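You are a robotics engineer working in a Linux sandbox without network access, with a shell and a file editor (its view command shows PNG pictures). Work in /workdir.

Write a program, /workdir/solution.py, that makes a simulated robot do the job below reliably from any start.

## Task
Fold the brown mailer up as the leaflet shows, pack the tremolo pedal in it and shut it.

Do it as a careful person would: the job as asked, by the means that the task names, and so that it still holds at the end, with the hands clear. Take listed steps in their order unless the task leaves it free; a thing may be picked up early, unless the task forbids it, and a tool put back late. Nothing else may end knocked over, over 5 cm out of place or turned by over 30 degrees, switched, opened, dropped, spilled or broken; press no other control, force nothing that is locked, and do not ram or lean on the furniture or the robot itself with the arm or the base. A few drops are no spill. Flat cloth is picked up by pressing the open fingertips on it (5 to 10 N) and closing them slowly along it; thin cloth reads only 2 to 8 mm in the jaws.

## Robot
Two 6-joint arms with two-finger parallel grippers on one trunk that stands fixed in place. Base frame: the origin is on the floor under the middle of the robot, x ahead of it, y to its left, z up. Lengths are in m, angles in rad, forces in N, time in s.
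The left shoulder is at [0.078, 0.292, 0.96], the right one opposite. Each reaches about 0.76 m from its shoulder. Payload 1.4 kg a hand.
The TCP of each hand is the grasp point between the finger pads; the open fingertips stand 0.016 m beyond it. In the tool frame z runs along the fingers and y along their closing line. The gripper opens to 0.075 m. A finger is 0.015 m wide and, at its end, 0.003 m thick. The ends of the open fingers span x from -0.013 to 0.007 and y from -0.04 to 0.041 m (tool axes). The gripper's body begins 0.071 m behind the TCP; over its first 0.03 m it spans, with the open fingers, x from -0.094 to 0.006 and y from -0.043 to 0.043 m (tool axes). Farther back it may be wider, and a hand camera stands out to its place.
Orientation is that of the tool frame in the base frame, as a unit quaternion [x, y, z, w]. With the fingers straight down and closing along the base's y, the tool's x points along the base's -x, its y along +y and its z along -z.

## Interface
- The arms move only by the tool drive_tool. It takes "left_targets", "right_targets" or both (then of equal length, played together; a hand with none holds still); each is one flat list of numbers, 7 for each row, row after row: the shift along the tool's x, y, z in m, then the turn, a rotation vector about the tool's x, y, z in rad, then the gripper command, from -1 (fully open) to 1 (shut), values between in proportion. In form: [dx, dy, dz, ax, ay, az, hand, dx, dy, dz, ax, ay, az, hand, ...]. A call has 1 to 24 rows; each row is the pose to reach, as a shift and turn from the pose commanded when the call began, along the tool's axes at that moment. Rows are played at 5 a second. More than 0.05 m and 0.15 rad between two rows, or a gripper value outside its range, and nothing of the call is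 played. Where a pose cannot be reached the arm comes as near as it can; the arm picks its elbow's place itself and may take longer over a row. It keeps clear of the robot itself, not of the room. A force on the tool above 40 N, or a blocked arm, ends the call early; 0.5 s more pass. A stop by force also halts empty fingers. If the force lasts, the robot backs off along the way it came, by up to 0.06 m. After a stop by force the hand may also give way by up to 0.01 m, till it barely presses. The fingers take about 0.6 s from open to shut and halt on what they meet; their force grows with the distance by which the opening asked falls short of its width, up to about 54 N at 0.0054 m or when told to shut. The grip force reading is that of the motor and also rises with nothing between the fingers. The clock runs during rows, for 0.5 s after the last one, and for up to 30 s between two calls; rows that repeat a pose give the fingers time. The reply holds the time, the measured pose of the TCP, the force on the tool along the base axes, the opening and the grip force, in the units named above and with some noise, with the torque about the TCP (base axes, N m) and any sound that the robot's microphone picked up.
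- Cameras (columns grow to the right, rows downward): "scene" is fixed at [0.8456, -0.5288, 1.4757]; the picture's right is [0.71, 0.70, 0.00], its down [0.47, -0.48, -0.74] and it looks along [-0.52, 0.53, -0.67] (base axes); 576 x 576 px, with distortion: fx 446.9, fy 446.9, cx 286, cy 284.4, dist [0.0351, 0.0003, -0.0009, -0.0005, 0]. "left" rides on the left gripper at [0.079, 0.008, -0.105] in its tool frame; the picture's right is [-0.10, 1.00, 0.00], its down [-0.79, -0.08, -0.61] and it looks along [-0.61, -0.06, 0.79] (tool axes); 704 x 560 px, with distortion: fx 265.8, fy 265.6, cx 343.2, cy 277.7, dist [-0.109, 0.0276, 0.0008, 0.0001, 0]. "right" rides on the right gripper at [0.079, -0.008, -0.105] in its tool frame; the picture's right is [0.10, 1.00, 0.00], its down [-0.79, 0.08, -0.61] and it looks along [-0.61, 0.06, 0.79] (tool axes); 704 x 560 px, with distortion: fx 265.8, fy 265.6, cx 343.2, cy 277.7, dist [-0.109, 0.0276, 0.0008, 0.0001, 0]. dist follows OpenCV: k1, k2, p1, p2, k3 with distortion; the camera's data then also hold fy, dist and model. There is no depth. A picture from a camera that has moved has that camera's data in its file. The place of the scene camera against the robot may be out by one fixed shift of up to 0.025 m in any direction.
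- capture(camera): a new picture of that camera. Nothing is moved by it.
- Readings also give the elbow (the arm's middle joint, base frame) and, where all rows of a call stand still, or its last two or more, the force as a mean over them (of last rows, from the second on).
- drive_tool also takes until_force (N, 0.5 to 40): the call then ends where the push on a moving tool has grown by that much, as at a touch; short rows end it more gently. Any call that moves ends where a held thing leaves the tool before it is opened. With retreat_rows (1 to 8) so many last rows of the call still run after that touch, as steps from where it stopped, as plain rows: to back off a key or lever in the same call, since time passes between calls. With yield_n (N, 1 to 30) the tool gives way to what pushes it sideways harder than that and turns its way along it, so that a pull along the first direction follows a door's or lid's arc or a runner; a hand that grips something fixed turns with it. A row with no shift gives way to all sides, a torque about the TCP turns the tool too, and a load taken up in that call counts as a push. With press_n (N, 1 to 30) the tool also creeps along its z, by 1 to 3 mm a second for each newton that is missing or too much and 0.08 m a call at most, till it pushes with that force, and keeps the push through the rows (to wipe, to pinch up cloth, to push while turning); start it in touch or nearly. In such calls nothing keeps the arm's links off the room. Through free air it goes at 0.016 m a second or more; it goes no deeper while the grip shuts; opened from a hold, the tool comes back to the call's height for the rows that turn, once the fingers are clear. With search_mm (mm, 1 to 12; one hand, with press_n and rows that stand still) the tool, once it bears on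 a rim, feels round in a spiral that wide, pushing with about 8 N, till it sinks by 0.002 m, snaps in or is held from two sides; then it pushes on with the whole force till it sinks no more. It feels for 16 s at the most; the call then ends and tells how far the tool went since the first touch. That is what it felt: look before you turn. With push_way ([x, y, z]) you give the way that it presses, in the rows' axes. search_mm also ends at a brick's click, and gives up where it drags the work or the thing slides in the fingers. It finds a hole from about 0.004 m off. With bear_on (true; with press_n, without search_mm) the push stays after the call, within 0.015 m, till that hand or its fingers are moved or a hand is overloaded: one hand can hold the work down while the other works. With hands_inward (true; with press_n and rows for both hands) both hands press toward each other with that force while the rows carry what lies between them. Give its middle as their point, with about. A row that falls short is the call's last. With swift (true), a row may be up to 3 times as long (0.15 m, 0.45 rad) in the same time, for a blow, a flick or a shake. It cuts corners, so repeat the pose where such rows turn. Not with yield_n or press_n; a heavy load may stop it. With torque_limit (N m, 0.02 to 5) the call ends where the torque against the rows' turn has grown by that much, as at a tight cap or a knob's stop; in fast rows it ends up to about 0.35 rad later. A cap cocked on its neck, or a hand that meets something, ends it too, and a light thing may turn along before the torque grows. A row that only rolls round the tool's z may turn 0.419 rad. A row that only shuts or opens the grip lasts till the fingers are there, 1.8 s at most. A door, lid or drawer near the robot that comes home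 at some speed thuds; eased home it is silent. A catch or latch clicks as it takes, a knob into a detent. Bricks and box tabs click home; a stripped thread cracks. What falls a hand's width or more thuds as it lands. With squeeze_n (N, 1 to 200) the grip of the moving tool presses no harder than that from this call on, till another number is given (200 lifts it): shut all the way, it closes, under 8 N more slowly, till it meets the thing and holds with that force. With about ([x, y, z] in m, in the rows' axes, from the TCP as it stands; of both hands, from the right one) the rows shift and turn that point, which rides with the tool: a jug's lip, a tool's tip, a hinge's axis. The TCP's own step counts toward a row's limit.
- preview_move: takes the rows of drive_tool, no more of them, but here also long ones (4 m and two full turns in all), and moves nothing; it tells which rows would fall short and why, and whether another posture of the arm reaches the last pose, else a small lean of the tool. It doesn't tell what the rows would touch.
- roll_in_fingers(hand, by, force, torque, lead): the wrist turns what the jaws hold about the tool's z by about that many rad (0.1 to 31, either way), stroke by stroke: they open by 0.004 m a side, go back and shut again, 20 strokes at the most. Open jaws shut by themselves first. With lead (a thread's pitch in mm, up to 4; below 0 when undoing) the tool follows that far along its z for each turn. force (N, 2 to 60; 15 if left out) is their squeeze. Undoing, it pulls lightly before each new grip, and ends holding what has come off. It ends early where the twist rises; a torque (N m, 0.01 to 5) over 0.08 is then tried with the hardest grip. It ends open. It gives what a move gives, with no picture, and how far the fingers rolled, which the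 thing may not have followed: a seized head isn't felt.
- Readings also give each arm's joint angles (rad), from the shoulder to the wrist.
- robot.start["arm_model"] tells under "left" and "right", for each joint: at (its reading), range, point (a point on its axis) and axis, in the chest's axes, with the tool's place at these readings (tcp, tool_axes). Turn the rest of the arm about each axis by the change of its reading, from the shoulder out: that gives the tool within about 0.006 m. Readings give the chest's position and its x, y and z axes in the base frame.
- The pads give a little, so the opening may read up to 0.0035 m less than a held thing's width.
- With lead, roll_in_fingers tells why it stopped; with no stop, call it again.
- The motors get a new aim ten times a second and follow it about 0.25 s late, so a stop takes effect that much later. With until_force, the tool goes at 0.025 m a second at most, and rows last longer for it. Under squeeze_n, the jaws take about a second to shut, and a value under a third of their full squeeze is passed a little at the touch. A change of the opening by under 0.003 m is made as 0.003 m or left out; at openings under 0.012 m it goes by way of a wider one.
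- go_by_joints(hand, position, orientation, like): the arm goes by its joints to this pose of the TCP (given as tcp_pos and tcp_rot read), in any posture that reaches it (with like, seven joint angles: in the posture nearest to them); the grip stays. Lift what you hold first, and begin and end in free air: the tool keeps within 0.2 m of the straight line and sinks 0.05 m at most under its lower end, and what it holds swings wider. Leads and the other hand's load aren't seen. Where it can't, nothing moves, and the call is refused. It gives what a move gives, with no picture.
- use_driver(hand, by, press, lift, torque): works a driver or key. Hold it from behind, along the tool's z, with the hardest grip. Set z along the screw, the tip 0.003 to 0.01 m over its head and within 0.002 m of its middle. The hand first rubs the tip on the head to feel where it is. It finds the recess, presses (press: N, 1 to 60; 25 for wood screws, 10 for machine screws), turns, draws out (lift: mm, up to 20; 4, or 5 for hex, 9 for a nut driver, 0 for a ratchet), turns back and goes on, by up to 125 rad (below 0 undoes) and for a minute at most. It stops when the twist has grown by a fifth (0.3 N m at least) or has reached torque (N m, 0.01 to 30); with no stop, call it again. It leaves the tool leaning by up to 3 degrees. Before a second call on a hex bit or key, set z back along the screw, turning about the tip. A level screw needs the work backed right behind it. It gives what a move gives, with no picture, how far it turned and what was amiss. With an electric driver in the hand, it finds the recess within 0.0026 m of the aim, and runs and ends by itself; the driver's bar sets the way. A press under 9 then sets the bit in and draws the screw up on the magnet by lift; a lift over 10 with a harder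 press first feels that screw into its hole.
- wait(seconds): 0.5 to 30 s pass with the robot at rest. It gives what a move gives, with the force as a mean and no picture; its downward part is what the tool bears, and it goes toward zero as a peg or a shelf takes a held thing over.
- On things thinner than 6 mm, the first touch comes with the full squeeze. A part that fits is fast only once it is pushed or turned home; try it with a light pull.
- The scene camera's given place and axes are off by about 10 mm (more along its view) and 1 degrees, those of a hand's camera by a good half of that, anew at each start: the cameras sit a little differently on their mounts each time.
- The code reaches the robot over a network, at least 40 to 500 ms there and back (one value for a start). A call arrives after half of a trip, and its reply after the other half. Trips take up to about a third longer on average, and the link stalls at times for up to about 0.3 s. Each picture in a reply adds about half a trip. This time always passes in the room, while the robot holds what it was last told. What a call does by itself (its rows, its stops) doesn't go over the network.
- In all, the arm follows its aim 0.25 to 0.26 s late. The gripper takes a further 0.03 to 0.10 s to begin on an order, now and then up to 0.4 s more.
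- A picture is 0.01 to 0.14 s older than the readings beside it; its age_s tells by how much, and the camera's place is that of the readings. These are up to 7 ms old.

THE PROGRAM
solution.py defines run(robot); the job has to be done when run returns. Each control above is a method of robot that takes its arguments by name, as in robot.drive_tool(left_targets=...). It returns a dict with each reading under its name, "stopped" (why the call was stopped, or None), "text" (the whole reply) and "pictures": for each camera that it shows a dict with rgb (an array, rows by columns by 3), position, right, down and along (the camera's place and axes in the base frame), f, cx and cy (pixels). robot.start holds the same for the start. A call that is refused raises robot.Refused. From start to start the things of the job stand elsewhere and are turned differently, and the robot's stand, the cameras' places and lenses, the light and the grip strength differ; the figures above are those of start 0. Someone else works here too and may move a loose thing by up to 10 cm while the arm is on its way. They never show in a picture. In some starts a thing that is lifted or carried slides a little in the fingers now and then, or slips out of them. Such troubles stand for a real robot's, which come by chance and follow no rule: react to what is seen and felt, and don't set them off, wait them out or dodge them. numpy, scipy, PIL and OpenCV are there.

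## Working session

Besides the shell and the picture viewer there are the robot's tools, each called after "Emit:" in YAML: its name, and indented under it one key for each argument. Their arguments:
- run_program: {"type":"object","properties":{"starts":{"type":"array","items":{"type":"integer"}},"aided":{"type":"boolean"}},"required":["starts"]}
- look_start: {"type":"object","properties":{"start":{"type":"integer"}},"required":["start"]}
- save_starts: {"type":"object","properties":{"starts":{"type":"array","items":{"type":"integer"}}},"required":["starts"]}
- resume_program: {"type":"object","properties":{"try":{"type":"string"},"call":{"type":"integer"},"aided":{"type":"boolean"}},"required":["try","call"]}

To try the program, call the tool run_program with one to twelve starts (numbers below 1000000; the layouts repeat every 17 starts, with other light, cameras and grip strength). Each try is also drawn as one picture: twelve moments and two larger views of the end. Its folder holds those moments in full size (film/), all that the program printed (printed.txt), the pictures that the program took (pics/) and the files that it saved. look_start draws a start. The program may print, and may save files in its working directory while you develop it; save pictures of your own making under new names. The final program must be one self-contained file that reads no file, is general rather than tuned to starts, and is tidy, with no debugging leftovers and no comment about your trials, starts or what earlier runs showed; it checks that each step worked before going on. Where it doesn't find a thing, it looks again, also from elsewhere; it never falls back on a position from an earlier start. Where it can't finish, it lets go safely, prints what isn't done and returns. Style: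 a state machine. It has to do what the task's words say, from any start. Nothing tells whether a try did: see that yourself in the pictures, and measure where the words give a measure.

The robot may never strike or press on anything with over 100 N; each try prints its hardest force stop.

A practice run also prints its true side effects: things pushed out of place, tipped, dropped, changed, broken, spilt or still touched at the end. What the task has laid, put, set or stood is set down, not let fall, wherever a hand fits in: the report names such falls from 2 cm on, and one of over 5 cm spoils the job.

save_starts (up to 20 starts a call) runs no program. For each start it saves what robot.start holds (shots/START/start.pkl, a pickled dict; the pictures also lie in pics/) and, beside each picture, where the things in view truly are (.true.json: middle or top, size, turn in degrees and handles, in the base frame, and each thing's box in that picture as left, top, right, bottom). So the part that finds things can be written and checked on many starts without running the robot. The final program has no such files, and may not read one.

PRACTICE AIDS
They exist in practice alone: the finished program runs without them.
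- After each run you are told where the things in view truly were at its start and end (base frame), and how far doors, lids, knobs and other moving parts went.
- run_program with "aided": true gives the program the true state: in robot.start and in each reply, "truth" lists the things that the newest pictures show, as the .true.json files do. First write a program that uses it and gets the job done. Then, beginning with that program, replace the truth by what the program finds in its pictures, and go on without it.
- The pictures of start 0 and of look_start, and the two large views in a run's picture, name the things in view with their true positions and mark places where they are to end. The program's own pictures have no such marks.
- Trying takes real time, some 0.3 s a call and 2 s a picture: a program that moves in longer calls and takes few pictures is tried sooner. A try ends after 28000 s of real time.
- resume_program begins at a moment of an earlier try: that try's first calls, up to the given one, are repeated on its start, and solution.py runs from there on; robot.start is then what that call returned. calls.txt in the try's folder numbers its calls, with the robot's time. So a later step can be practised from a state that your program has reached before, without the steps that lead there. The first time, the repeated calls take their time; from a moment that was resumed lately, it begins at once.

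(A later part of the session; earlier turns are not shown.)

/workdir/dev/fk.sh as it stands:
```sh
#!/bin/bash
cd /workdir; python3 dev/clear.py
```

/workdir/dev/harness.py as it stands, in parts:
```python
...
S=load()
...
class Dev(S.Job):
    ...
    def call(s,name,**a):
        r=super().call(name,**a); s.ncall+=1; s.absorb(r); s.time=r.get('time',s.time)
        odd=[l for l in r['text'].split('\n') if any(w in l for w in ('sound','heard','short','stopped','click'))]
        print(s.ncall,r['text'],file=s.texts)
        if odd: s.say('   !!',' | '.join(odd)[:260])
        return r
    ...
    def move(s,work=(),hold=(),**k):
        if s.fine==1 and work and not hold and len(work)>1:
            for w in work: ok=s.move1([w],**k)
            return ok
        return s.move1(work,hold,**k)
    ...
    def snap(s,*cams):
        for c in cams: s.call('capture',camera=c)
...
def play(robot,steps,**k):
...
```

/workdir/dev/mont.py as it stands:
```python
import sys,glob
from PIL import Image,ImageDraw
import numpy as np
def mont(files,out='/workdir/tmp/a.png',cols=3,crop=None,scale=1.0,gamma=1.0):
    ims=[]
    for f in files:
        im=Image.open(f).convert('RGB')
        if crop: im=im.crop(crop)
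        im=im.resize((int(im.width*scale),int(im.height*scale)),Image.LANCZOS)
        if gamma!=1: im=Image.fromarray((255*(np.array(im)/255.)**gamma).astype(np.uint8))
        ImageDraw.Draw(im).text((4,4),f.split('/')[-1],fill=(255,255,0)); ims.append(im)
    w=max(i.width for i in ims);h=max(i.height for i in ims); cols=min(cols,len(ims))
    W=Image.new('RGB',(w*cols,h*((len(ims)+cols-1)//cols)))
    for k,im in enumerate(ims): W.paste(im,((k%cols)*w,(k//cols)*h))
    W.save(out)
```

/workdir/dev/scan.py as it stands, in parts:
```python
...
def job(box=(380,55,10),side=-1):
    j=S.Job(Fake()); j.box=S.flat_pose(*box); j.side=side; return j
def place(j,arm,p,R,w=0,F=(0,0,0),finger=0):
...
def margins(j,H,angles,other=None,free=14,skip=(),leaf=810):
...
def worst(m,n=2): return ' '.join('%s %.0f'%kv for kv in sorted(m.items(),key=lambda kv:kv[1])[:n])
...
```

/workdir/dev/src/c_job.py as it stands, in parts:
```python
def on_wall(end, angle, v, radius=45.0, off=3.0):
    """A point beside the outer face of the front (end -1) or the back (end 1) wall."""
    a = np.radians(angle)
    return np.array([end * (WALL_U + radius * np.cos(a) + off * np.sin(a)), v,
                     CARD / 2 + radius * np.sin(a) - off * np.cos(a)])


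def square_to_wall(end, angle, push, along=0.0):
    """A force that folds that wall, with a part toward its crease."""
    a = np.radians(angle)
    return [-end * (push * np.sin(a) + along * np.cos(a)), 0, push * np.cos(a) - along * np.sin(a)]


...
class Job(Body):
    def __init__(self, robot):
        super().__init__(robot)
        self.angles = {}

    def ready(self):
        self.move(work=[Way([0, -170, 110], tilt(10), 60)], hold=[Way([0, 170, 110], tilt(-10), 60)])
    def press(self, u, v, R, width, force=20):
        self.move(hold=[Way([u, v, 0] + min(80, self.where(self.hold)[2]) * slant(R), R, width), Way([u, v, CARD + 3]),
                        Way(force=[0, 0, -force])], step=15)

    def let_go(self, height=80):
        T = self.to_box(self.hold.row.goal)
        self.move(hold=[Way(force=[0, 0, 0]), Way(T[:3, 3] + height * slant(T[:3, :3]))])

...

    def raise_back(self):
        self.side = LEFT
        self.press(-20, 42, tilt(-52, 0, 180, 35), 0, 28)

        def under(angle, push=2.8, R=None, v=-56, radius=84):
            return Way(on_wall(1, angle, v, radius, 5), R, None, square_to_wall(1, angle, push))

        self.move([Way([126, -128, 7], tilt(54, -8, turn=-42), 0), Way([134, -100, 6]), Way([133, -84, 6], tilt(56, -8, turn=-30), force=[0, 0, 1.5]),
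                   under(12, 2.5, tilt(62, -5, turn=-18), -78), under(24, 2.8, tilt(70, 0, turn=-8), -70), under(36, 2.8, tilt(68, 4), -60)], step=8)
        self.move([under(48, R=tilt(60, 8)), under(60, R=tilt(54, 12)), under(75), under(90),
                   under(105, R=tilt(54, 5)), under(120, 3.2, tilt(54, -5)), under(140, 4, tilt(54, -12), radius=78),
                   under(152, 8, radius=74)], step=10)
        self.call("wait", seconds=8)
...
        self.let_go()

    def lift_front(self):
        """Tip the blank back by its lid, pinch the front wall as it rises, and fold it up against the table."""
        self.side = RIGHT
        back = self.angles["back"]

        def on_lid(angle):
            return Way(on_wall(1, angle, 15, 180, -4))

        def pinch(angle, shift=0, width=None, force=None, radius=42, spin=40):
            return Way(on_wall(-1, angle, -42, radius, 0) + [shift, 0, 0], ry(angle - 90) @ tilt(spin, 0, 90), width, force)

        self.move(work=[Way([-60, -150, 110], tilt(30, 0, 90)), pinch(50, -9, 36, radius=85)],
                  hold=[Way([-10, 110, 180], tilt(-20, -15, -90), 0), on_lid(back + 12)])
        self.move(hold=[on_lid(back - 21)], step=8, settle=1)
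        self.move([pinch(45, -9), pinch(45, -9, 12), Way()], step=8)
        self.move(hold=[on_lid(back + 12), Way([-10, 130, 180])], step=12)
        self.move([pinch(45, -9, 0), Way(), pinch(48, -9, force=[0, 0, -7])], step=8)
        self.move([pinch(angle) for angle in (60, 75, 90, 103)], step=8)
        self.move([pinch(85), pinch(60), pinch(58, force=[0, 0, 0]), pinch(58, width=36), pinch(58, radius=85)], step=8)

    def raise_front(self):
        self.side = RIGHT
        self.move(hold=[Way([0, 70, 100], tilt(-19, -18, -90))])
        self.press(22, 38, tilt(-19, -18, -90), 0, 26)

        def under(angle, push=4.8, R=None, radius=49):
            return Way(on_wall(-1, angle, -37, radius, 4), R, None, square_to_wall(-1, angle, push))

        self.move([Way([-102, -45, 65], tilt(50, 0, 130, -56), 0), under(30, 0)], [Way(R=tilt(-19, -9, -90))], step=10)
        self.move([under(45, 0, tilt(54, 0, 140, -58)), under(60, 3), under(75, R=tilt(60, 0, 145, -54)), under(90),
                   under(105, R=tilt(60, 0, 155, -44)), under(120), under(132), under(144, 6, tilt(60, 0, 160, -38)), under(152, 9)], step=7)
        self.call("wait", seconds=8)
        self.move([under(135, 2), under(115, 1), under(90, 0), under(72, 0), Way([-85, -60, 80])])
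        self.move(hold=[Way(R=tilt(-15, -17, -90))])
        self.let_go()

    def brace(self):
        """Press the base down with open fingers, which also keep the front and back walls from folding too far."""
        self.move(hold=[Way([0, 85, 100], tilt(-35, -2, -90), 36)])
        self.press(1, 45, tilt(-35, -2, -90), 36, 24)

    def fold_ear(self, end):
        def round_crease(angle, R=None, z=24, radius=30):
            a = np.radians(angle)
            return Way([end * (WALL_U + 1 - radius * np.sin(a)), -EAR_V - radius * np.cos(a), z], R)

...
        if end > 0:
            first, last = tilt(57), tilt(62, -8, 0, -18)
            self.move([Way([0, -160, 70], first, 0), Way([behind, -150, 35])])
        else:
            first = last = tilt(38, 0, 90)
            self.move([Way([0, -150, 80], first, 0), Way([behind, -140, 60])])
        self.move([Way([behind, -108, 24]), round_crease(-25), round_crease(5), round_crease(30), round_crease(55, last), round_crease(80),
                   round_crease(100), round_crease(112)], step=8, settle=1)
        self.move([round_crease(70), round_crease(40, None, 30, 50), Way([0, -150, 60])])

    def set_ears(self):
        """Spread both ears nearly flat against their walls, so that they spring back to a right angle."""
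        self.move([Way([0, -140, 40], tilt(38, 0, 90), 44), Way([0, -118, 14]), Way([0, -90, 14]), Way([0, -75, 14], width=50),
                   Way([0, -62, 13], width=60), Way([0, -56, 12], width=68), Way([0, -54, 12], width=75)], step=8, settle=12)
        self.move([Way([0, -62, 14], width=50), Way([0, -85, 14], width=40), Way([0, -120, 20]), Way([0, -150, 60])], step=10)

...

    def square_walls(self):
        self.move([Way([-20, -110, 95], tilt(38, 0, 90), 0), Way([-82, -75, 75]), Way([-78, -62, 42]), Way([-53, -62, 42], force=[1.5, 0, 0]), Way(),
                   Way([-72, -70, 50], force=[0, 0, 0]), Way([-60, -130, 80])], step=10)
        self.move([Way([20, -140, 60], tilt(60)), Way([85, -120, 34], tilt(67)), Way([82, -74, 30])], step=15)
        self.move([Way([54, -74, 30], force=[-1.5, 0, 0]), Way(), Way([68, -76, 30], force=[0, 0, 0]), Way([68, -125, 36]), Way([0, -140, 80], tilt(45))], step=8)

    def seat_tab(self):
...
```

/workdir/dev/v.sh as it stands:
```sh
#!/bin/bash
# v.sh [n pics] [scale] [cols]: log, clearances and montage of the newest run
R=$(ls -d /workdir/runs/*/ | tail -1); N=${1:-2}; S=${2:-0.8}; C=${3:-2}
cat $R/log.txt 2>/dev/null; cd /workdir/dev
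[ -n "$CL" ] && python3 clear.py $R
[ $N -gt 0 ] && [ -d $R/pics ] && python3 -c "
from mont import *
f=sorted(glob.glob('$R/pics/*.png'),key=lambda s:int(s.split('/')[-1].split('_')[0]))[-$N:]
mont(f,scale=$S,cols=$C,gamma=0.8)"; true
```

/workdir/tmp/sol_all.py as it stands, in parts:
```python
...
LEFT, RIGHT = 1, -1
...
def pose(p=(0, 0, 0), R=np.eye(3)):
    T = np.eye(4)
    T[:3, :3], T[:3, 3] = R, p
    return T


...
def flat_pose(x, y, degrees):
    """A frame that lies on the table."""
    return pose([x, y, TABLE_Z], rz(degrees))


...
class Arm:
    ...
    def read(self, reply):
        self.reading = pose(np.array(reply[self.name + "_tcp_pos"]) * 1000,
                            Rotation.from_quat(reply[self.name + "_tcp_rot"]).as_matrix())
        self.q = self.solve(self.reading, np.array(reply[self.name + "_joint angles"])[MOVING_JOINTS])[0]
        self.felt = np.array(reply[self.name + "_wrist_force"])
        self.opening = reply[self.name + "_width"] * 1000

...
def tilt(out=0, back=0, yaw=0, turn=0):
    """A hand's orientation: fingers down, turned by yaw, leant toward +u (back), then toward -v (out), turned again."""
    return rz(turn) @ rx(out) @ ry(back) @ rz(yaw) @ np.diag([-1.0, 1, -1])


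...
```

```bash
cd /workdir; python3 - <<'E'
p='dev/src/c_job.py'; s=open(p).read()
a=s.index('    def raise_back'); b=s.index('    def lift_front')
s=s[:a]+'''    def raise_back(self):
        self.side = LEFT
        self.press(-20, 42, tilt(-52, 0, 180, 35), 0, 28)

        def under(angle, push=2.8, R=None, v=-56, radius=84, along=0):
            return Way(on_wall(1, angle, v, radius, 5), R, None, square_to_wall(1, angle, push, along))

        self.move([Way([126, -128, 7], tilt(54, -8, turn=-42), 0), Way([134, -100, 6]), Way([133, -84, 6], tilt(56, -8, turn=-30), force=[0, 0, 1.5]),
                   under(12, 2.5, tilt(62, -5, turn=-18), -78), under(24, 2.8, tilt(70, 0, turn=-8), -70), under(36, 2.8, tilt(68, 4), -60)], step=8)
        self.move([under(48, R=tilt(60, 8)), under(60, R=tilt(54, 12)), under(75), under(90),
                   under(105, R=tilt(54, 5)), under(120, 3.2, tilt(54, -5), radius=78), under(136, 3.5, tilt(54, -12), radius=76, along=2.5)], step=10)
        self.move(hold=[Way([-20, 46, 6], force=[0, 0, 0]), Way([-36, 84, 8]), Way([-36, 84, 3], force=[0, 0, -12])], step=15)
        self.move([under(144, 6, radius=76, along=2), under(152, 8, radius=76, along=2)], step=8)
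        self.call("wait", seconds=8)
        self.move([under(135, 2), under(115, 1, tilt(54, 5)), under(90, 0, tilt(54, 15)), under(74, 0), Way([85, -150, 100], tilt(45, 0, turn=-20)), Way([10, -190, 130], tilt(10))])
        self.let_go()

'''+s[b:]
s=s.replace('''round_crease(55, last), round_crease(80),
                   round_crease(100), round_crease(112)], step=8, settle=1)''','''round_crease(55, last, radius=32),
                   round_crease(75, radius=33), round_crease(100, radius=33)], step=8, settle=1)''')
open(p,'w').write(s)
E
cat > solution.py <<'E'
import sys; sys.path.insert(0,'/workdir/dev')
from harness import *
Way=S.Way; tilt=S.tilt; on_wall=S.on_wall; square_to_wall=S.square_to_wall
def fine(j): j.fine=1
def mid(j): j.fine=2
def coarse(j): j.fine=0
def pic(j): j.snap('scene')
def run(robot):
    play(robot,[coarse,'raise_back','locate','lift_front','locate','raise_front','locate','brace',('fold_ear',-1),('fold_ear',1),'set_ears','square_walls',
      'locate','raise_side','locate',fine,'roll_side',pic])
E
dev/fk.sh
```

```text
5 raise_back l.plate leaflet -10; l.m6 leaflet -2
11 let_go r j6 4; r elbow 9
26 raise_fron cmd L.plate R.f10 15
28 raise_fron r elbow 11
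62 raise_side L.cyl R.m5 6
```

Emit:
resume_program:
  try: "056_start15"
  call: 12
  aided: true

```text
start 15: the program crashed; ended at 111 s after 23 calls; force stops 1, the hardest at 40 N; side effects: pedal box is still touched; pedal box front is still touched; picture: runs/057_start15/film.png
truly, at the start (base frame, m): brown mailer middle [0.38, 0.055, 0.741], turned -80.0 degrees; tremolo pedal middle [0.605, -0.161, 0.756], turned 73.0 degrees; brown mailer inside top [0.384, 0.055, 0.743], turned -80.0 degrees; brown mailer left front ear middle [0.29, 0.141, 0.741], turned to -0.0 degrees (shut 90.0, open 0.0); brown mailer left outer wall middle [0.361, 0.166, 0.741], turned to -0.0 degrees (shut 90.0, open 0.0); brown mailer front wall middle [0.306, 0.042, 0.741], turned to 0.0 degrees (shut 90.0, open 0.0); brown mailer right front ear middle [0.324, -0.056, 0.741], turned to -0.0 degrees (shut 90.0, open 0.0); brown mailer left wall top middle [0.355, 0.198, 0.741], turned to -0.0 degrees (shut 90.0, open 0.0); brown mailer right inner wall middle [0.41, -0.119, 0.741], turned to -0.0 degrees (shut 90.0, open 0.0); brown mailer right wall top middle [0.404, -0.088, 0.741], turned to -0.0 degrees (shut 90.0, open 0.0); brown mailer right outer wall middle [0.399, -0.056, 0.741], turned to -0.0 degrees (shut 90.0, open 0.0); brown mailer left inner wall middle [0.35, 0.229, 0.741], turned to -0.0 degrees (shut 90.0, open 0.0); brown mailer left back ear middle [0.436, 0.166, 0.741], turned to 0.0 degrees (shut 90.0, open 0.0); brown mailer back wall middle [0.454, 0.068, 0.741], turned to -0.0 degrees (shut 90.0, open 0.0); brown mailer right back ear middle [0.469, -0.031, 0.741], turned to 0.0 degrees (shut 90.0, open 0.0); brown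 mailer left lid wing middle [0.511, 0.172, 0.741], turned to 0.0 degrees (shut 90.0, open 0.0)
truly, at the end (base frame, m): brown mailer middle [0.381, 0.06, 0.741], turned -72.0 degrees; tremolo pedal middle [0.605, -0.161, 0.756], turned 73.0 degrees; brown mailer inside top [0.385, 0.061, 0.743], turned -72.0 degrees; brown mailer front wall middle [0.356, 0.052, 0.761], turned to 136.6 degrees (shut 90.0, open 0.0); brown mailer back wall middle [0.431, 0.076, 0.77], turned to 76.7 degrees (shut 90.0, open 0.0); brown mailer right front ear middle [0.385, -0.044, 0.762], turned to -6.3 degrees (shut 90.0, open 0.0); brown mailer left back ear middle [0.405, 0.172, 0.767], turned to -12.5 degrees (shut 90.0, open 0.0); brown mailer left front ear middle [0.323, 0.146, 0.762], turned to -6.3 degrees (shut 90.0, open 0.0); brown mailer left outer wall middle [0.346, 0.167, 0.742], turned to 0.7 degrees (shut 90.0, open 0.0); brown mailer right outer wall middle [0.415, -0.047, 0.742], turned to 0.4 degrees (shut 90.0, open 0.0); brown mailer right back ear middle [0.466, -0.017, 0.767], turned to -12.5 degrees (shut 90.0, open 0.0); brown mailer left wall top middle [0.336, 0.198, 0.742], turned to -0.3 degrees (shut 90.0, open 0.0); brown mailer left lid wing middle [0.411, 0.165, 0.843], turned to 25.0 degrees (shut 90.0, open 0.0); brown mailer lid middle [0.447, 0.081, 0.842], turned to 0.2 degrees (shut 90.0, open 0.0); brown mailer right wall top middle [0.425, -0.078, 0.742], turned to -0.1 degrees (shut 90.0, open 0.0); brown mailer right lid wing middle [0.476, -0.007, 0.841], turned to -1.3 degrees (shut 90.0, open 0.0)
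truly, parts that move: brown mailer left front ear turns from 90 (shut) to 0 (open) degrees: -0 at the start, -6.3 to 0.2 on the way, -6.3 at the end; brown mailer left outer wall turns from 90 (shut) to 0 (open) degrees: -0 at the start, -0 to 0.7 on the way, 0.7 at the end; brown mailer front wall turns from 90 (shut) to 0 (open) degrees: 0 at the start, 0 to 136.6 on the way, 136.6 at the end; brown mailer right front ear turns from 90 (shut) to 0 (open) degrees: -0 at the start, -6.3 to 0.1 on the way, -6.3 at the end; brown mailer left wall top turns from 90 (shut) to 0 (open) degrees: -0 at the start, -0.3 to -0 on the way, -0.3 at the end; brown mailer right inner wall turns from 90 (shut) to 0 (open) degrees: -0 at the start, -0 to -0 on the way, -0 at the end; brown mailer right wall top turns from 90 (shut) to 0 (open) degrees: -0 at the start, -0.1 to -0 on the way, -0.1 at the end; brown mailer right outer wall turns from 90 (shut) to 0 (open) degrees: -0 at the start, -0 to 0.8 on the way, 0.4 at the end
Traceback (most recent call last):
  File "solution.py", line 9, in run
    play(robot,[coarse,'raise_back','locate','lift_front','locate','raise_front','locate','brace',('fold_ear',-1),('fold_ear',1),'set_ears','square_walls',
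    ~~~~^^^^^^^^^^^^^^^^^^^^^^^^^^^^^^^^^^^^^^^^^^^^^^^^^^^^^^^^^^^^^^^^^^^^^^^^^^^^^^^^^^^^^^^^^^^^^^^^^^^^^^^^^^^^^^^^^^^^^^^^^^^^^^^^^^^^^^^^^^^^^^^^^^^
  File "/workdir/dev/harness.py", line 90, in play
    getattr(j,name)(*args); j.checkpoint(name+str([a for a in args if np.isscalar(a)] or ''))
    ~~~~~~~~~~~~~~~^^^^^^^
  File "/workdir/tmp/sol_all.py", line 482, in raise_front
    self.move([under(45, 0, tilt(54, 0, 140, -58)), under(60, 3), under(75, R=tilt(60, 0, 145, -54)), under(90),
    ~~~~~~~~~^^^^^^^^^^^^^^^^^^^^^^^^^^^^^^^^^^^^^^^^^^^^^^^^^^^^^^^^^^^^^^^^^^^^^^^^^^^^^^^^^^^^^^^^^^^^^^^^^^^
  File "/workdir/dev/harness.py", line 39, in move
    return s.move1(work,hold,**k)
           ~~~~~~~^^^^^^^^^^^^^^^
  File "/workdir/dev/harness.py", line 41, in move1
    s.last={}; a0=dict(s.tang); ok=super().move(work,hold,**k)
                                   ~~~~~~~~~~~~^^^^^^^^^^^^^^^
  File "/workdir/tmp/sol_all.py", line 334, in move
    raise Hitch("a move was stopped: " + reply["stopped"])
sol.Hitch: a move was stopped: stopped in row 19 (left hand): the force on the tool passed its limit at 40 N (the readings are from after the stop); the commanded pose is now the measured one
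```

```bash
cd /workdir; dev/v.sh 1 1.2 1
```

```text
13 press: R[-31,51,-11] F[3,-2,21] w0 
14 raise_back: L[121,-64,41] F[0,-3,-2] w0 box[4,-3,-3,0,0] B33 lw33 L4
15 raise_back: L[4,-54,61] F[4,-2,6] w0 box[4,-4,-4,0,0] B135 lw25 rw-5 L-1
16 raise_back: R[-41,87,-2] F[-4,3,15] w0 box[-7,0,4,0,0] rw-1
17 raise_back: L[-13,-56,42] F[2,-2,9] w0 box[-7,0,4,0,0] lbe-19 B144 rbe-19 L7
19 raise_back: L[10,-190,129] F[0,0,0] w0 box[-11,2,6,0,1] lbe-12 B86 rbe-12 L2
20 let_go: R[-73,138,83] F[1,0,0] w0 box[-11,2,6,0,0] 
== raise_back call 21 t=70 lbe-12 B86 rbe-12 lw25
== locate call 22 t=72 lbe-12 B86 rbe-12 lw25
23 lift_front: R[-110,-41,65] F[0,0,0] w36 L[16,14,178] F[0,1,-1] w0 
24 lift_front: L[118,14,168] F[-1,1,0] w0 box[1,0,0,10,9] B76
25 lift_front: R[-86,-43,30] F[-1,0,1] w12 box[4,0,1,13,11] 
26 lift_front: L[-9,129,179] F[1,-2,1] w0 box[4,0,1,13,11] 
27 lift_front: R[-84,-44,33] F[1,3,1] w2 box[-2,-1,0,0,0] F45
28 lift_front: R[-30,-40,45] F[0,-2,14] w2 box[9,2,0,0,0] F100
29 lift_front: R[-92,-42,73] F[0,0,-1] w36 box[8,2,0,0,0] F50
== lift_front call 30 t=97 F50 lbe-12 B76 rbe-12 lw25
== locate call 31 t=98 F50 lbe-12 B76 rbe-12 lw25
32 raise_fron: L[-1,71,101] F[0,0,0] w0 
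33 press: L[14,45,-2] F[-1,-1,25] w0 
34 raise_fron: R[-92,-38,22] F[-1,0,1] w0 L[15,45,-1] F[-1,0,26] w0 
   !! stopped in row 19 (left hand): the force on the tool passed its limit at 40 N (the readings are from after the stop); the commanded pose is now the measured one
```

```bash
cd /workdir; tail -12 runs/057*/texts.txt | cut -c1-600; ls runs/057*/film | tail -3; cd dev; python3 - <<'E'
from mont import *
f=sorted(glob.glob('/workdir/runs/057*/film/*.png'))[-2:]
mont(f,scale=1.0,cols=2,gamma=0.7)
E
```

```text
right_tcp_rot: [0.784, -0.336, 0.0, -0.522]
right_wrist_force: [-1.7, -1.9, -0.2]
right_moment: [0.01, -0.03, 0.0]
right_width: 0.0
right_grasp_force: 38.0
right_joint angles: [0.731, 0.654, 0.0, 2.552, -1.122, 1.187, -1.374]
right_elbow: [0.1939, -0.1789, 1.1691]
right joints allow a turn about the tool's z of: [3.491, -0.524]
chest position: [-0.0002, 0.0, 0.96]
chest axes: [[1.0, 0.0, 0.0003], [0.0, 1.0, 0.0001], [-0.0003, -0.0001, 1.0]]
stops so far: 1, the hardest at 40 N
stopped in row 19 (left hand): the force on the tool passed its limit at 40 N (the readings are from after the stop); the commanded pose is now the measured one
09_96s.png
10_111s.png
11_111s.png
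```

View /workdir/tmp/a.png

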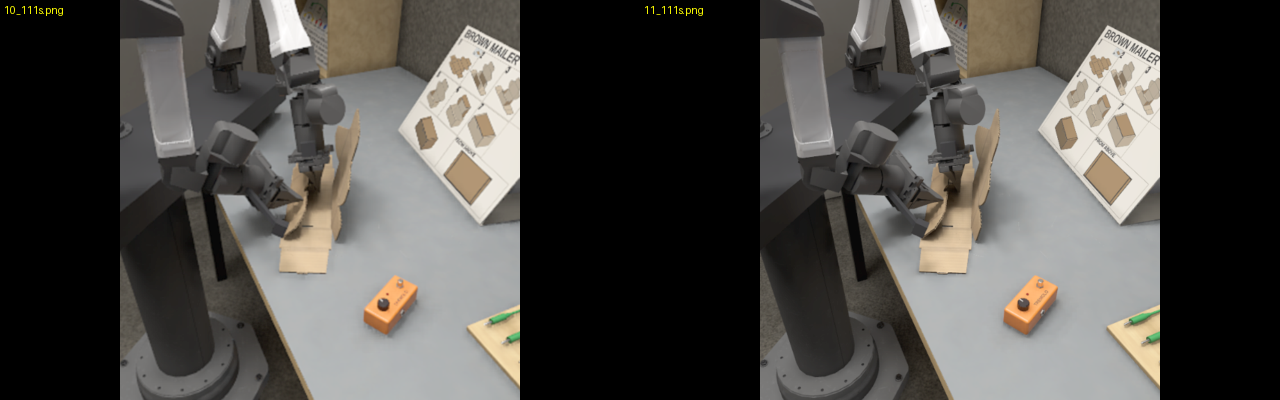

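```bash
cd /workdir; grep -n "wrist_force\|_moment\|^3[3-9] \|tcp_pos" runs/057*/texts.txt | tail -22 | cut -c1-200; cd dev; python3 - <<'E'
from scan import *
for box in ((388,55,6),(381,60,18)):
  j=job(box,-1)
  H=place(j,j.hold,(22,38,2.7),tilt(-19,-9,-90),0,(0,0,-26))
  print(box,worst(margins(j,H,dict(front=136,back=76)),4))
  for a,R in ((120,tilt(60,0,155,-44)),(132,tilt(60,0,155,-44)),(144,tilt(60,0,160,-38)),(152,tilt(60,0,160,-38))):
    W=place(j,j.work,on_wall(-1,a,-37,49,4),R,0,S.square_to_wall(-1,a,6))
    print(a,worst(margins(j,W,dict(front=a,back=76),H),6))
E
```

```text
401:right_moment: [0.0, 0.03, 0.0]
409:33 time: 103.6
410:left_tcp_pos: [0.3712, 0.1036, 0.7561]
412:left_wrist_force: [-1.1, -0.9, 25.4]
413:left_moment: [0.06, -0.09, -0.02]
418:right_tcp_pos: [0.2812, -0.0242, 0.8283]
420:right_wrist_force: [-0.2, 0.4, 1.0]
421:right_moment: [0.01, -0.01, 0.04]
429:34 time: 106.1
430:left_tcp_pos: [0.3751, 0.1042, 0.757]
432:left_wrist_force: [-0.8, -0.2, 26.5]
433:left_moment: [0.05, -0.01, 0.05]
438:right_tcp_pos: [0.2835, -0.0129, 0.7787]
440:right_wrist_force: [-0.6, -0.6, 1.2]
441:right_moment: [0.02, 0.0, 0.0]
450:35 time: 110.5
451:left_tcp_pos: [0.3817, 0.1012, 0.7618]
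453:left_wrist_force: [-0.1, 0.2, 11.0]
454:left_moment: [0.06, 0.01, -0.01]
459:right_tcp_pos: [0.3677, 0.0061, 0.7937]
461:right_wrist_force: [-1.7, -1.9, -0.2]
462:right_moment: [0.01, -0.03, 0.0]
(388, 55, 6) f-11~F 2 plate~L 7 plate~lw 8 f-11~lfe 13
120 cmdhands 14 hands 20 f-11~F 22 f-11~rfe 26 elbow 35 j4 35
132 cmdhands 11 hands 17 f11~F 23 f11~rfe 26 j4 35 table 37
144 cmdhands 13 f11~F 18 hands 20 f11~rfe 20 table 29 j4 33
152 cmdhands 13 f11~F 16 f11~rfe 18 hands 19 table 24 plate~ro 27
(381, 60, 18) f-11~F 2 plate~L 7 plate~lw 8 f-11~lfe 13
120 cmdhands 19 hands 20 f-11~F 22 f-11~rfe 26 elbow 35 j3 38
132 cmdhands 15 hands 17 f11~F 23 f11~rfe 26 table 37 elbow 38
144 cmdhands 17 f11~F 18 hands 20 f11~rfe 20 table 29 plate~ro 34
152 f11~F 16 cmdhands 17 f11~rfe 18 hands 19 table 24 plate~ro 27
```

```bash
cd /workdir; python3 - <<'E'
p='dev/src/c_job.py'; s=open(p).read()
s=s.replace('''under(120, 3.2, tilt(54, -5), radius=78), under(136, 3.5, tilt(54, -12), radius=76, along=2.5)]''','''under(120, 3.4, tilt(54, -5), radius=72), under(136, 3.8, tilt(54, -12), radius=68, along=2.5)]''')
s=s.replace('''[under(144, 6, radius=76, along=2), under(152, 8, radius=76, along=2)]''','''[under(144, 8, radius=68, along=3), under(153, 12, radius=68, along=4)]''')
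s=s.replace('''self.move([under(135, 2), under(115, 1, tilt(54, 5))''','''self.move([under(135, 2, radius=70), under(115, 1, tilt(54, 5))''')
s=s.replace('''self.press(22, 38, tilt(-19, -18, -90), 0, 26)''','''self.press(28, 38, tilt(-19, -18, -90), 0, 24)''').replace('[Way(R=tilt(-19, -9, -90))]','[Way(R=tilt(-19, -6, -90))]')
s=s.replace('''        self.let_go()

    def lift_front''','''        self.move(hold=[Way(force=[0, 0, 0]), Way([-30, 110, 60]), Way([0, 170, 110], tilt(-10))])

    def lift_front''')
open(p,'w').write(s)
E
dev/fk.sh
```

```text
5 raise_back l.plate leaflet -10; l.m6 leaflet -2
12 raise_back r j6 6
29 raise_fron r elbow 11
63 raise_side L.cyl R.m5 6
```

Emit:
resume_program:
  try: "056_start15"
  call: 12
  aided: true

```text
start 15: the program crashed; ended at 194 s after 49 calls; force stops 0; side effects: pedal box is still touched; picture: runs/058_start15/film.png
truly, at the start (base frame, m): brown mailer middle [0.38, 0.055, 0.741], turned -80.0 degrees; tremolo pedal middle [0.605, -0.161, 0.756], turned 73.0 degrees; brown mailer inside top [0.384, 0.055, 0.743], turned -80.0 degrees; brown mailer left front ear middle [0.29, 0.141, 0.741], turned to -0.0 degrees (shut 90.0, open 0.0); brown mailer left outer wall middle [0.361, 0.166, 0.741], turned to -0.0 degrees (shut 90.0, open 0.0); brown mailer front wall middle [0.306, 0.042, 0.741], turned to 0.0 degrees (shut 90.0, open 0.0); brown mailer right front ear middle [0.324, -0.056, 0.741], turned to -0.0 degrees (shut 90.0, open 0.0); brown mailer left wall top middle [0.355, 0.198, 0.741], turned to -0.0 degrees (shut 90.0, open 0.0); brown mailer right inner wall middle [0.41, -0.119, 0.741], turned to -0.0 degrees (shut 90.0, open 0.0); brown mailer right wall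 top middle [0.404, -0.088, 0.741], turned to -0.0 degrees (shut 90.0, open 0.0); brown mailer right outer wall middle [0.399, -0.056, 0.741], turned to -0.0 degrees (shut 90.0, open 0.0); brown mailer left inner wall middle [0.35, 0.229, 0.741], turned to -0.0 degrees (shut 90.0, open 0.0); brown mailer left back ear middle [0.436, 0.166, 0.741], turned to 0.0 degrees (shut 90.0, open 0.0); brown mailer back wall middle [0.454, 0.068, 0.741], turned to -0.0 degrees (shut 90.0, open 0.0); brown mailer right back ear middle [0.469, -0.031, 0.741], turned to 0.0 degrees (shut 90.0, open 0.0); brown mailer left lid wing middle [0.511, 0.172, 0.741], turned to 0.0 degrees (shut 90.0, open 0.0)
truly, at the end (base frame, m): brown mailer middle [0.382, 0.059, 0.741], turned -73.0 degrees; tremolo pedal middle [0.605, -0.161, 0.756], turned 73.0 degrees; brown mailer inside top [0.386, 0.061, 0.743], turned -73.0 degrees; brown mailer left outer wall middle [0.348, 0.167, 0.742], turned to 0.3 degrees (shut 90.0, open 0.0); brown mailer right back ear middle [0.436, -0.009, 0.772], turned to 85.8 degrees (shut 90.0, open 0.0); brown mailer left back ear middle [0.406, 0.171, 0.768], turned to -14.8 degrees (shut 90.0, open 0.0); brown mailer right lid wing middle [0.472, -0.01, 0.842], turned to -1.2 degrees (shut 90.0, open 0.0); brown mailer front wall middle [0.336, 0.045, 0.77], turned to 87.0 degrees (shut 90.0, open 0.0); brown mailer right wall top middle [0.425, -0.079, 0.742], turned to 0.5 degrees (shut 90.0, open 0.0); brown mailer back wall middle [0.431, 0.075, 0.77], turned to 79.9 degrees (shut 90.0, open 0.0); brown mailer right outer wall middle [0.415, -0.048, 0.742], turned to -0.0 degrees (shut 90.0, open 0.0); brown mailer right inner wall middle [0.434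, -0.109, 0.742], turned to 0.0 degrees (shut 90.0, open 0.0); brown mailer left wall top middle [0.339, 0.198, 0.742], turned to -0.2 degrees (shut 90.0, open 0.0); brown mailer left lid wing middle [0.408, 0.163, 0.844], turned to 24.7 degrees (shut 90.0, open 0.0); brown mailer right front ear middle [0.37, -0.049, 0.769], turned to 11.6 degrees (shut 90.0, open 0.0); brown mailer left inner wall middle [0.33, 0.228, 0.742], turned to -0.2 degrees (shut 90.0, open 0.0)
truly, parts that move: brown mailer left front ear turns from 90 (shut) to 0 (open) degrees: -0 at the start, -0 to -0 on the way, -0 at the end; brown mailer left outer wall turns from 90 (shut) to 0 (open) degrees: -0 at the start, -0 to 0.3 on the way, 0.3 at the end; brown mailer front wall turns from 90 (shut) to 0 (open) degrees: 0 at the start, 0 to 146.9 on the way, 87 at the end; brown mailer right front ear turns from 90 (shut) to 0 (open) degrees: -0 at the start, -27.9 to 37 on the way, 11.6 at the end; brown mailer left wall top turns from 90 (shut) to 0 (open) degrees: -0 at the start, -0.3 to -0 on the way, -0.2 at the end; brown mailer right inner wall turns from 90 (shut) to 0 (open) degrees: -0 at the start, -0.1 to -0 on the way, 0 at the end; brown mailer right wall top turns from 90 (shut) to 0 (open) degrees: -0 at the start, -0.1 to 0.5 on the way, 0.5 at the end; brown mailer right outer wall turns from 90 (shut) to 0 (open) degrees: -0 at the start, -0.1 to 0.9 on the way, -0 at the end
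Traceback (most recent call last):
  File "solution.py", line 9, in run
    play(robot,[coarse,'raise_back','locate','lift_front','locate','raise_front','locate','brace',('fold_ear',-1),('fold_ear',1),'set_ears','square_walls',
    ~~~~^^^^^^^^^^^^^^^^^^^^^^^^^^^^^^^^^^^^^^^^^^^^^^^^^^^^^^^^^^^^^^^^^^^^^^^^^^^^^^^^^^^^^^^^^^^^^^^^^^^^^^^^^^^^^^^^^^^^^^^^^^^^^^^^^^^^^^^^^^^^^^^^^^^
  File "/workdir/dev/harness.py", line 90, in play
    getattr(j,name)(*args); j.checkpoint(name+str([a for a in args if np.isscalar(a)] or ''))
    ~~~~~~~~~~~~~~~^^^^^^^
  File "/workdir/tmp/sol_all.py", line 553, in square_walls
    self.move([Way([54, -74, 30], force=[-1.5, 0, 0]), Way(), Way([68, -76, 30], force=[0, 0, 0]), Way([68, -125, 36]), Way([0, -140, 80], tilt(45))], step=8)
    ~~~~~~~~~^^^^^^^^^^^^^^^^^^^^^^^^^^^^^^^^^^^^^^^^^^^^^^^^^^^^^^^^^^^^^^^^^^^^^^^^^^^^^^^^^^^^^^^^^^^^^^^^^^^^^^^^^^^^^^^^^^^^^^^^^^^^^^^^^^^^^^^^^^^^^^^^^
  File "/workdir/dev/harness.py", line 39, in move
    return s.move1(work,hold,**k)
           ~~~~~~~^^^^^^^^^^^^^^^
  File "/workdir/dev/harness.py", line 41, in move1
    s.last={}; a0=dict(s.tang); ok=super().move(work,hold,**k)
                                   ~~~~~~~~~~~~^^^^^^^^^^^^^^^
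  File "/workdir/tmp/sol_all.py", line 341, in move
    raise Hitch("a pose was out of reach")
sol.Hitch: a pose was out of reach
```

```bash
cd /workdir; dev/v.sh 1 1.2 1
```

```text
13 press: R[-31,51,-11] F[3,-2,21] w0 
14 raise_back: L[121,-63,42] F[1,-2,-2] w0 box[4,-3,-3,0,0] B34 lw33 L4
15 raise_back: L[9,-54,56] F[4,-1,6] w0 box[4,-4,-4,0,0] B136 lw25 rw-5 L-2
16 raise_back: R[-41,86,-2] F[-4,2,12] w0 box[-9,0,3,0,0] B132 rw-1
17 raise_back: L[-9,-58,35] F[2,-3,12] w0 box[-9,0,3,0,0] lbe-21 B145 rbe-21
19 raise_back: L[10,-189,130] F[-1,0,0] w0 box[-13,1,6,0,1] lbe-16 B87 rbe-16
21 raise_back: R[0,171,109] F[-1,0,0] w0 box[-13,1,6,0,0] 
== raise_back call 22 t=75 lbe-16 B87 rbe-16 lw25
== locate call 23 t=76 lbe-16 B87 rbe-16 lw25
24 lift_front: R[-110,-41,68] F[1,1,0] w36 L[13,14,177] F[0,0,0] w0 
25 lift_front: L[115,15,169] F[-1,1,-1] w0 box[1,0,0,9,8] B76
26 lift_front: R[-87,-42,30] F[0,0,1] w12 box[6,0,0,12,11] 
27 lift_front: L[-9,129,181] F[0,0,1] w0 box[6,0,0,12,11] 
28 lift_front: R[-84,-44,33] F[0,1,5] w2 box[0,-2,0,0,0] F43
29 lift_front: R[-27,-40,47] F[1,-2,18] w2 box[13,2,0,0,0] F99
30 lift_front: R[-91,-40,74] F[1,0,0] w36 box[12,2,0,0,0] F49
== lift_front call 31 t=102 F49 lbe-15 B77 rbe-15 lw25
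== locate call 32 t=104 F49 lbe-15 B77 rbe-15 lw25
33 raise_fron: L[0,71,99] F[0,0,0] w0 
34 press: L[19,45,-2] F[-2,2,26] w0 
35 raise_fron: R[-92,-38,22] F[-1,0,1] w0 L[21,44,1] F[-1,0,24] w0 
36 raise_fron: R[-3,-41,29] F[-8,-4,11] w0 box[3,0,1,0,0] F146 rfe-25
38 raise_fron: R[-83,-60,80] F[0,1,-2] w0 box[4,0,1,0,0] F87 rfe-13
39 raise_fron: L[20,44,0] F[0,1,25] w0 box[4,0,1,0,0] 
40 let_go: L[5,60,86] F[1,-1,0] w0 box[4,0,1,0,0] 
== raise_front call 41 t=132 F87 rfe-13 lbe-15 B77 rbe-15 lw25
== locate call 42 t=133 F87 rfe-13 lbe-15 B77 rbe-15 lw25
43 brace: L[2,85,101] F[0,0,0] w36 
44 press: L[-6,54,0] F[1,0,25] w36 
== brace call 45 t=140 F87 rfe-13 lbe-15 B77 rbe-15 lw25
46 fold_ear: R[-77,-140,58] F[1,0,0] w0 
47 fold_ear: R[-37,-100,23] F[-6,-19,18] w0 F95 rfe37
48 fold_ear: R[-1,-152,57] F[0,-1,-1] w0 F87 rfe15
== fold_ear[-1] call 49 t=150 F87 rfe15 lbe-15 B77 rbe-15 lw25
50 fold_ear: R[64,-151,33] F[1,-2,0] w0 
51 fold_ear: R[14,-76,22] F[0,0,-1] w0 B83 rbe99
52 fold_ear: R[1,-150,59] F[2,0,-1] w0 rbe49
== fold_ear[1] call 53 t=163 F87 rfe15 lbe-15 B83 rbe49 lw25
55 set_ears: R[-3,-58,11] F[-2,-1,2] w75 F71 rfe12 B75 rbe154
56 set_ears: R[-1,-152,56] F[-1,0,0] w40 rbe86
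== set_ears call 57 t=177 F71 rfe12 lbe-15 B75 rbe86 lw25
59 square_wal: R[-60,-131,78] F[-1,0,-1] w0 F87
60 square_wal: R[80,-76,28] F[0,1,-1] w0 
   !! right hand out of reach, approached as far as the arm can: row 16 (row 16: joint 4 at its end (1 is at the shoulder); short by 0.007 m and 0.035 rad)
```

```bash
cd /workdir; python3 - <<'E'
p='dev/src/c_job.py'; s=open(p).read()
s=s.replace('''        self.move([pinch(85), pinch(60), pinch(58, force=[0, 0, 0]), pinch(58, width=36), pinch(58, radius=85)], step=8)''','''        self.move([pinch(85), pinch(62, force=[0, 0, -1])], step=8)
        self.box = self.target @ pose([-10, 0, 0])
        self.move([pinch(60), pinch(58, force=[0, 0, 0]), pinch(58, width=36), pinch(58, radius=85)], step=8, turn=3)''')
s=s.replace('''        self.angles = {}
''','''        self.angles = {}
        self.target = flat_pose(385, 52, 8)
''')
s=s.replace('''tilt(-35, -2, -90), 36)])
        self.press(1, 45, tilt(-35, -2, -90), 36, 24)''','''tilt(-35, -2, -90), 40)])
        self.press(1, 45, tilt(-35, -2, -90), 40, 24)''')
a=s.index('    def fold_ear'); b=s.index('    def set_ears')
s=s[:a]+'''    def fold_ear(self, end):
        def round_crease(angle, R=None, radius=30, z=18):
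            a = np.radians(angle)
            return Way([end * (WALL_U + 1 - radius * np.sin(a)), -EAR_V - radius * np.cos(a), z], R)

        behind = end * (WALL_U + 28 + 36 / np.tan(np.radians(self.angles["back" if end > 0 else "front"])))
        if end > 0:
            first, last = tilt(55, -6, 0, -8), tilt(58, -8, 0, -18)
            self.move([Way([0, -160, 70], first, 0), Way([behind, -150, 35])])
        else:
            first, last = tilt(38, -22, 90), tilt(38, -4, 90)
            self.move([Way([0, -150, 80], first, 0), Way([behind, -140, 60])])
        self.move([Way([behind, -108, 20]), round_crease(-25), round_crease(5), round_crease(30), round_crease(50, first, 32),
                   round_crease(75, last, 33), round_crease(100, radius=33)], step=8, settle=1)
        self.move([round_crease(70), round_crease(40, None, 50, 30), Way([0, -150, 60])])

'''+s[b:]
a=s.index('    def square_walls')
s=s[:a]+'''    def square_walls(self):
        self.move([Way([-60, -130, 80], tilt(38, 0, 90), 0), Way([-82, -75, 75]), Way([-78, -62, 42]), Way([-53, -62, 42], force=[1.5, 0, 0]), Way(),
                   Way([-72, -70, 50], force=[0, 0, 0]), Way([-60, -130, 80])], step=10)
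        self.move([Way([20, -160, 105], tilt(30, -8)), Way([105, -150, 105]), Way([100, -104, 105])])
        self.move([Way([50, -104, 105]), Way(), Way([72, -104, 105]), Way([72, -150, 105]), Way([10, -165, 105])], step=10)
'''
open(p,'w').write(s)
E
sed -i "s/play(robot,\[coarse,'raise_back','locate','lift_front'/play(robot,[coarse,lambda j:setattr(j,'target',S.flat_pose(385,52,8)),'lift_front'/" solution.py
dev/fk.sh
```

```text
16 raise_fron r elbow 11
49 raise_side L.cyl R.m5 6
```

Emit:
resume_program:
  try: "058_start15"
  call: 23
  aided: true

```text
start 15: the program crashed; ended at 117 s after 14 calls; force stops 1, the hardest at 40 N; side effects: pedal box is still touched; pedal box front is still touched; picture: runs/059_start15/film.png
truly, at the start (base frame, m): brown mailer middle [0.38, 0.055, 0.741], turned -80.0 degrees; tremolo pedal middle [0.605, -0.161, 0.756], turned 73.0 degrees; brown mailer inside top [0.384, 0.055, 0.743], turned -80.0 degrees; brown mailer left front ear middle [0.29, 0.141, 0.741], turned to -0.0 degrees (shut 90.0, open 0.0); brown mailer left outer wall middle [0.361, 0.166, 0.741], turned to -0.0 degrees (shut 90.0, open 0.0); brown mailer front wall middle [0.306, 0.042, 0.741], turned to 0.0 degrees (shut 90.0, open 0.0); brown mailer right front ear middle [0.324, -0.056, 0.741], turned to -0.0 degrees (shut 90.0, open 0.0); brown mailer left wall top middle [0.355, 0.198, 0.741], turned to -0.0 degrees (shut 90.0, open 0.0); brown mailer right inner wall middle [0.41, -0.119, 0.741], turned to -0.0 degrees (shut 90.0, open 0.0); brown mailer right wall top middle [0.404, -0.088, 0.741], turned to -0.0 degrees (shut 90.0, open 0.0); brown mailer right outer wall middle [0.399, -0.056, 0.741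], turned to -0.0 degrees (shut 90.0, open 0.0); brown mailer left inner wall middle [0.35, 0.229, 0.741], turned to -0.0 degrees (shut 90.0, open 0.0); brown mailer left back ear middle [0.436, 0.166, 0.741], turned to 0.0 degrees (shut 90.0, open 0.0); brown mailer back wall middle [0.454, 0.068, 0.741], turned to -0.0 degrees (shut 90.0, open 0.0); brown mailer right back ear middle [0.469, -0.031, 0.741], turned to 0.0 degrees (shut 90.0, open 0.0); brown mailer left lid wing middle [0.511, 0.172, 0.741], turned to 0.0 degrees (shut 90.0, open 0.0)
truly, at the end (base frame, m): brown mailer middle [0.39, 0.056, 0.741], turned -80.0 degrees; tremolo pedal middle [0.605, -0.161, 0.756], turned 73.0 degrees; brown mailer inside top [0.394, 0.057, 0.743], turned -80.0 degrees; brown mailer front wall middle [0.366, 0.051, 0.761], turned to 137.5 degrees (shut 90.0, open 0.0); brown mailer back wall middle [0.443, 0.065, 0.77], turned to 76.3 degrees (shut 90.0, open 0.0); brown mailer right front ear middle [0.381, -0.047, 0.762], turned to -7.7 degrees (shut 90.0, open 0.0); brown mailer left back ear middle [0.43, 0.164, 0.767], turned to -14.9 degrees (shut 90.0, open 0.0); brown mailer left outer wall middle [0.37, 0.167, 0.742], turned to 0.7 degrees (shut 90.0, open 0.0); brown mailer left front ear middle [0.345, 0.149, 0.762], turned to -7.7 degrees (shut 90.0, open 0.0); brown mailer right outer wall middle [0.411, -0.055, 0.742], turned to 0.7 degrees (shut 90.0, open 0.0); brown mailer right back ear middle [0.465, -0.031, 0.767], turned to -14.8 degrees (shut 90.0, open 0.0); brown mailer left lid wing middle [0.436, 0.156, 0.843], turned to 24.9 degrees (shut 90.0, open 0.0); brown mailer left wall top middle [0.365, 0.198, 0.742], turned to -0.3 degrees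 (shut 90.0, open 0.0); brown mailer lid middle [0.46, 0.069, 0.842], turned to -0.1 degrees (shut 90.0, open 0.0); brown mailer right wall top middle [0.416, -0.087, 0.742], turned to -0.1 degrees (shut 90.0, open 0.0); brown mailer right lid wing middle [0.477, -0.023, 0.841], turned to -1.3 degrees (shut 90.0, open 0.0)
truly, parts that move: brown mailer left front ear turns from 90 (shut) to 0 (open) degrees: -0 at the start, -7.7 to -0 on the way, -7.7 at the end; brown mailer left outer wall turns from 90 (shut) to 0 (open) degrees: -0 at the start, -0 to 0.7 on the way, 0.7 at the end; brown mailer front wall turns from 90 (shut) to 0 (open) degrees: 0 at the start, 0 to 137.5 on the way, 137.5 at the end; brown mailer right front ear turns from 90 (shut) to 0 (open) degrees: -0 at the start, -7.9 to 0.2 on the way, -7.7 at the end; brown mailer left wall top turns from 90 (shut) to 0 (open) degrees: -0 at the start, -0.3 to -0 on the way, -0.3 at the end; brown mailer right inner wall turns from 90 (shut) to 0 (open) degrees: -0 at the start, -0 to -0 on the way, -0 at the end; brown mailer right wall top turns from 90 (shut) to 0 (open) degrees: -0 at the start, -0.1 to -0 on the way, -0.1 at the end; brown mailer right outer wall turns from 90 (shut) to 0 (open) degrees: -0 at the start, -0 to 0.9 on the way, 0.7 at the end
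Traceback (most recent call last):
  File "solution.py", line 9, in run
    play(robot,[coarse,lambda j:setattr(j,'target',S.flat_pose(385,52,8)),'lift_front','locate','raise_front','locate','brace',('fold_ear',-1),('fold_ear',1),'set_ears','square_walls',
    ~~~~^^^^^^^^^^^^^^^^^^^^^^^^^^^^^^^^^^^^^^^^^^^^^^^^^^^^^^^^^^^^^^^^^^^^^^^^^^^^^^^^^^^^^^^^^^^^^^^^^^^^^^^^^^^^^^^^^^^^^^^^^^^^^^^^^^^^^^^^^^^^^^^^^^^^^^^^^^^^^^^^^^^^^^^^^^^^^^^^
  File "/workdir/dev/harness.py", line 90, in play
    getattr(j,name)(*args); j.checkpoint(name+str([a for a in args if np.isscalar(a)] or ''))
    ~~~~~~~~~~~~~~~^^^^^^^
  File "/workdir/tmp/sol_all.py", line 485, in raise_front
    self.move([under(45, 0, tilt(54, 0, 140, -58)), under(60, 3), under(75, R=tilt(60, 0, 145, -54)), under(90),
    ~~~~~~~~~^^^^^^^^^^^^^^^^^^^^^^^^^^^^^^^^^^^^^^^^^^^^^^^^^^^^^^^^^^^^^^^^^^^^^^^^^^^^^^^^^^^^^^^^^^^^^^^^^^^
  File "/workdir/dev/harness.py", line 39, in move
    return s.move1(work,hold,**k)
           ~~~~~~~^^^^^^^^^^^^^^^
  File "/workdir/dev/harness.py", line 41, in move1
    s.last={}; a0=dict(s.tang); ok=super().move(work,hold,**k)
                                   ~~~~~~~~~~~~^^^^^^^^^^^^^^^
  File "/workdir/tmp/sol_all.py", line 334, in move
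    raise Hitch("a move was stopped: " + reply["stopped"])
sol.Hitch: a move was stopped: stopped in row 19 (left hand): the force on the tool passed its limit at 40 N (the readings are from after the stop); the commanded pose is now the measured one
```

```bash
cd /workdir; dev/v.sh 1 1.2 1
```

```text
24 lift_front: R[-110,-41,68] F[1,-1,0] w36 L[13,14,178] F[0,1,0] w0 
25 lift_front: L[115,15,169] F[-1,2,0] w0 box[1,0,0,9,8] B76
26 lift_front: R[-87,-42,30] F[-1,0,1] w12 box[6,0,1,12,11] 
27 lift_front: L[-9,129,182] F[0,-1,0] w0 box[6,0,1,12,10] 
28 lift_front: R[-84,-44,33] F[0,1,3] w2 box[1,-2,-1,0,0] F43
29 lift_front: R[-27,-40,48] F[1,-5,18] w2 box[14,1,0,0,0] F99
30 lift_front: R[-61,-38,44] F[1,0,1] w2 box[13,1,-1,0,0] F59
31 lift_front: R[-89,-41,74] F[1,1,-2] w36 box[12,4,0,0,0] F48
== lift_front call 32 t=103 F48 lbe-15 B77 rbe-15 lw25
== locate call 33 t=104 F48 lbe-15 B77 rbe-15 lw25
34 raise_fron: L[-2,70,100] F[0,1,0] w0 
35 press: L[18,44,0] F[-1,0,26] w0 
36 raise_fron: R[-92,-39,22] F[-1,0,2] w0 L[21,44,0] F[-1,0,24] w0 
   !! stopped in row 19 (left hand): the force on the tool passed its limit at 40 N (the readings are from after the stop); the commanded pose is now the measured one
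```

```bash
cd /workdir; python3 - <<'E'
p='dev/src/c_job.py'; s=open(p).read()
s=s.replace('''        def under(angle, push=4.8, R=None, radius=49):
            return Way(on_wall(-1, angle, -37, radius, 4), R, None, square_to_wall(-1, angle, push))''','''        def under(angle, push=4.8, R=None, radius=49, along=0):
            return Way(on_wall(-1, angle, -37, radius, 4), R, None, square_to_wall(-1, angle, push, along))''')
s=s.replace('''under(120), under(132), under(144, 6, tilt(60, 0, 160, -38)), under(152, 9)], step=7)''','''under(120), under(128, along=2)], step=7)
        self.move(hold=[Way(force=[0, 0, -12])])
        self.move([under(144, 6, tilt(60, 0, 160, -38), along=3), under(153, 10, along=4)], step=4)''')
s=s.replace('''self.box = self.target @ pose([-10, 0, 0])''','''self.box = self.target @ pose([-12, 0, 0])''')
open(p,'w').write(s)
E
sed -i "s/lambda j:setattr(j,'target',S.flat_pose(385,52,8)),'lift_front','locate',//" solution.py
dev/fk.sh
```

```text
8 raise_fron r elbow 11
41 raise_side L.cyl R.m5 6
```

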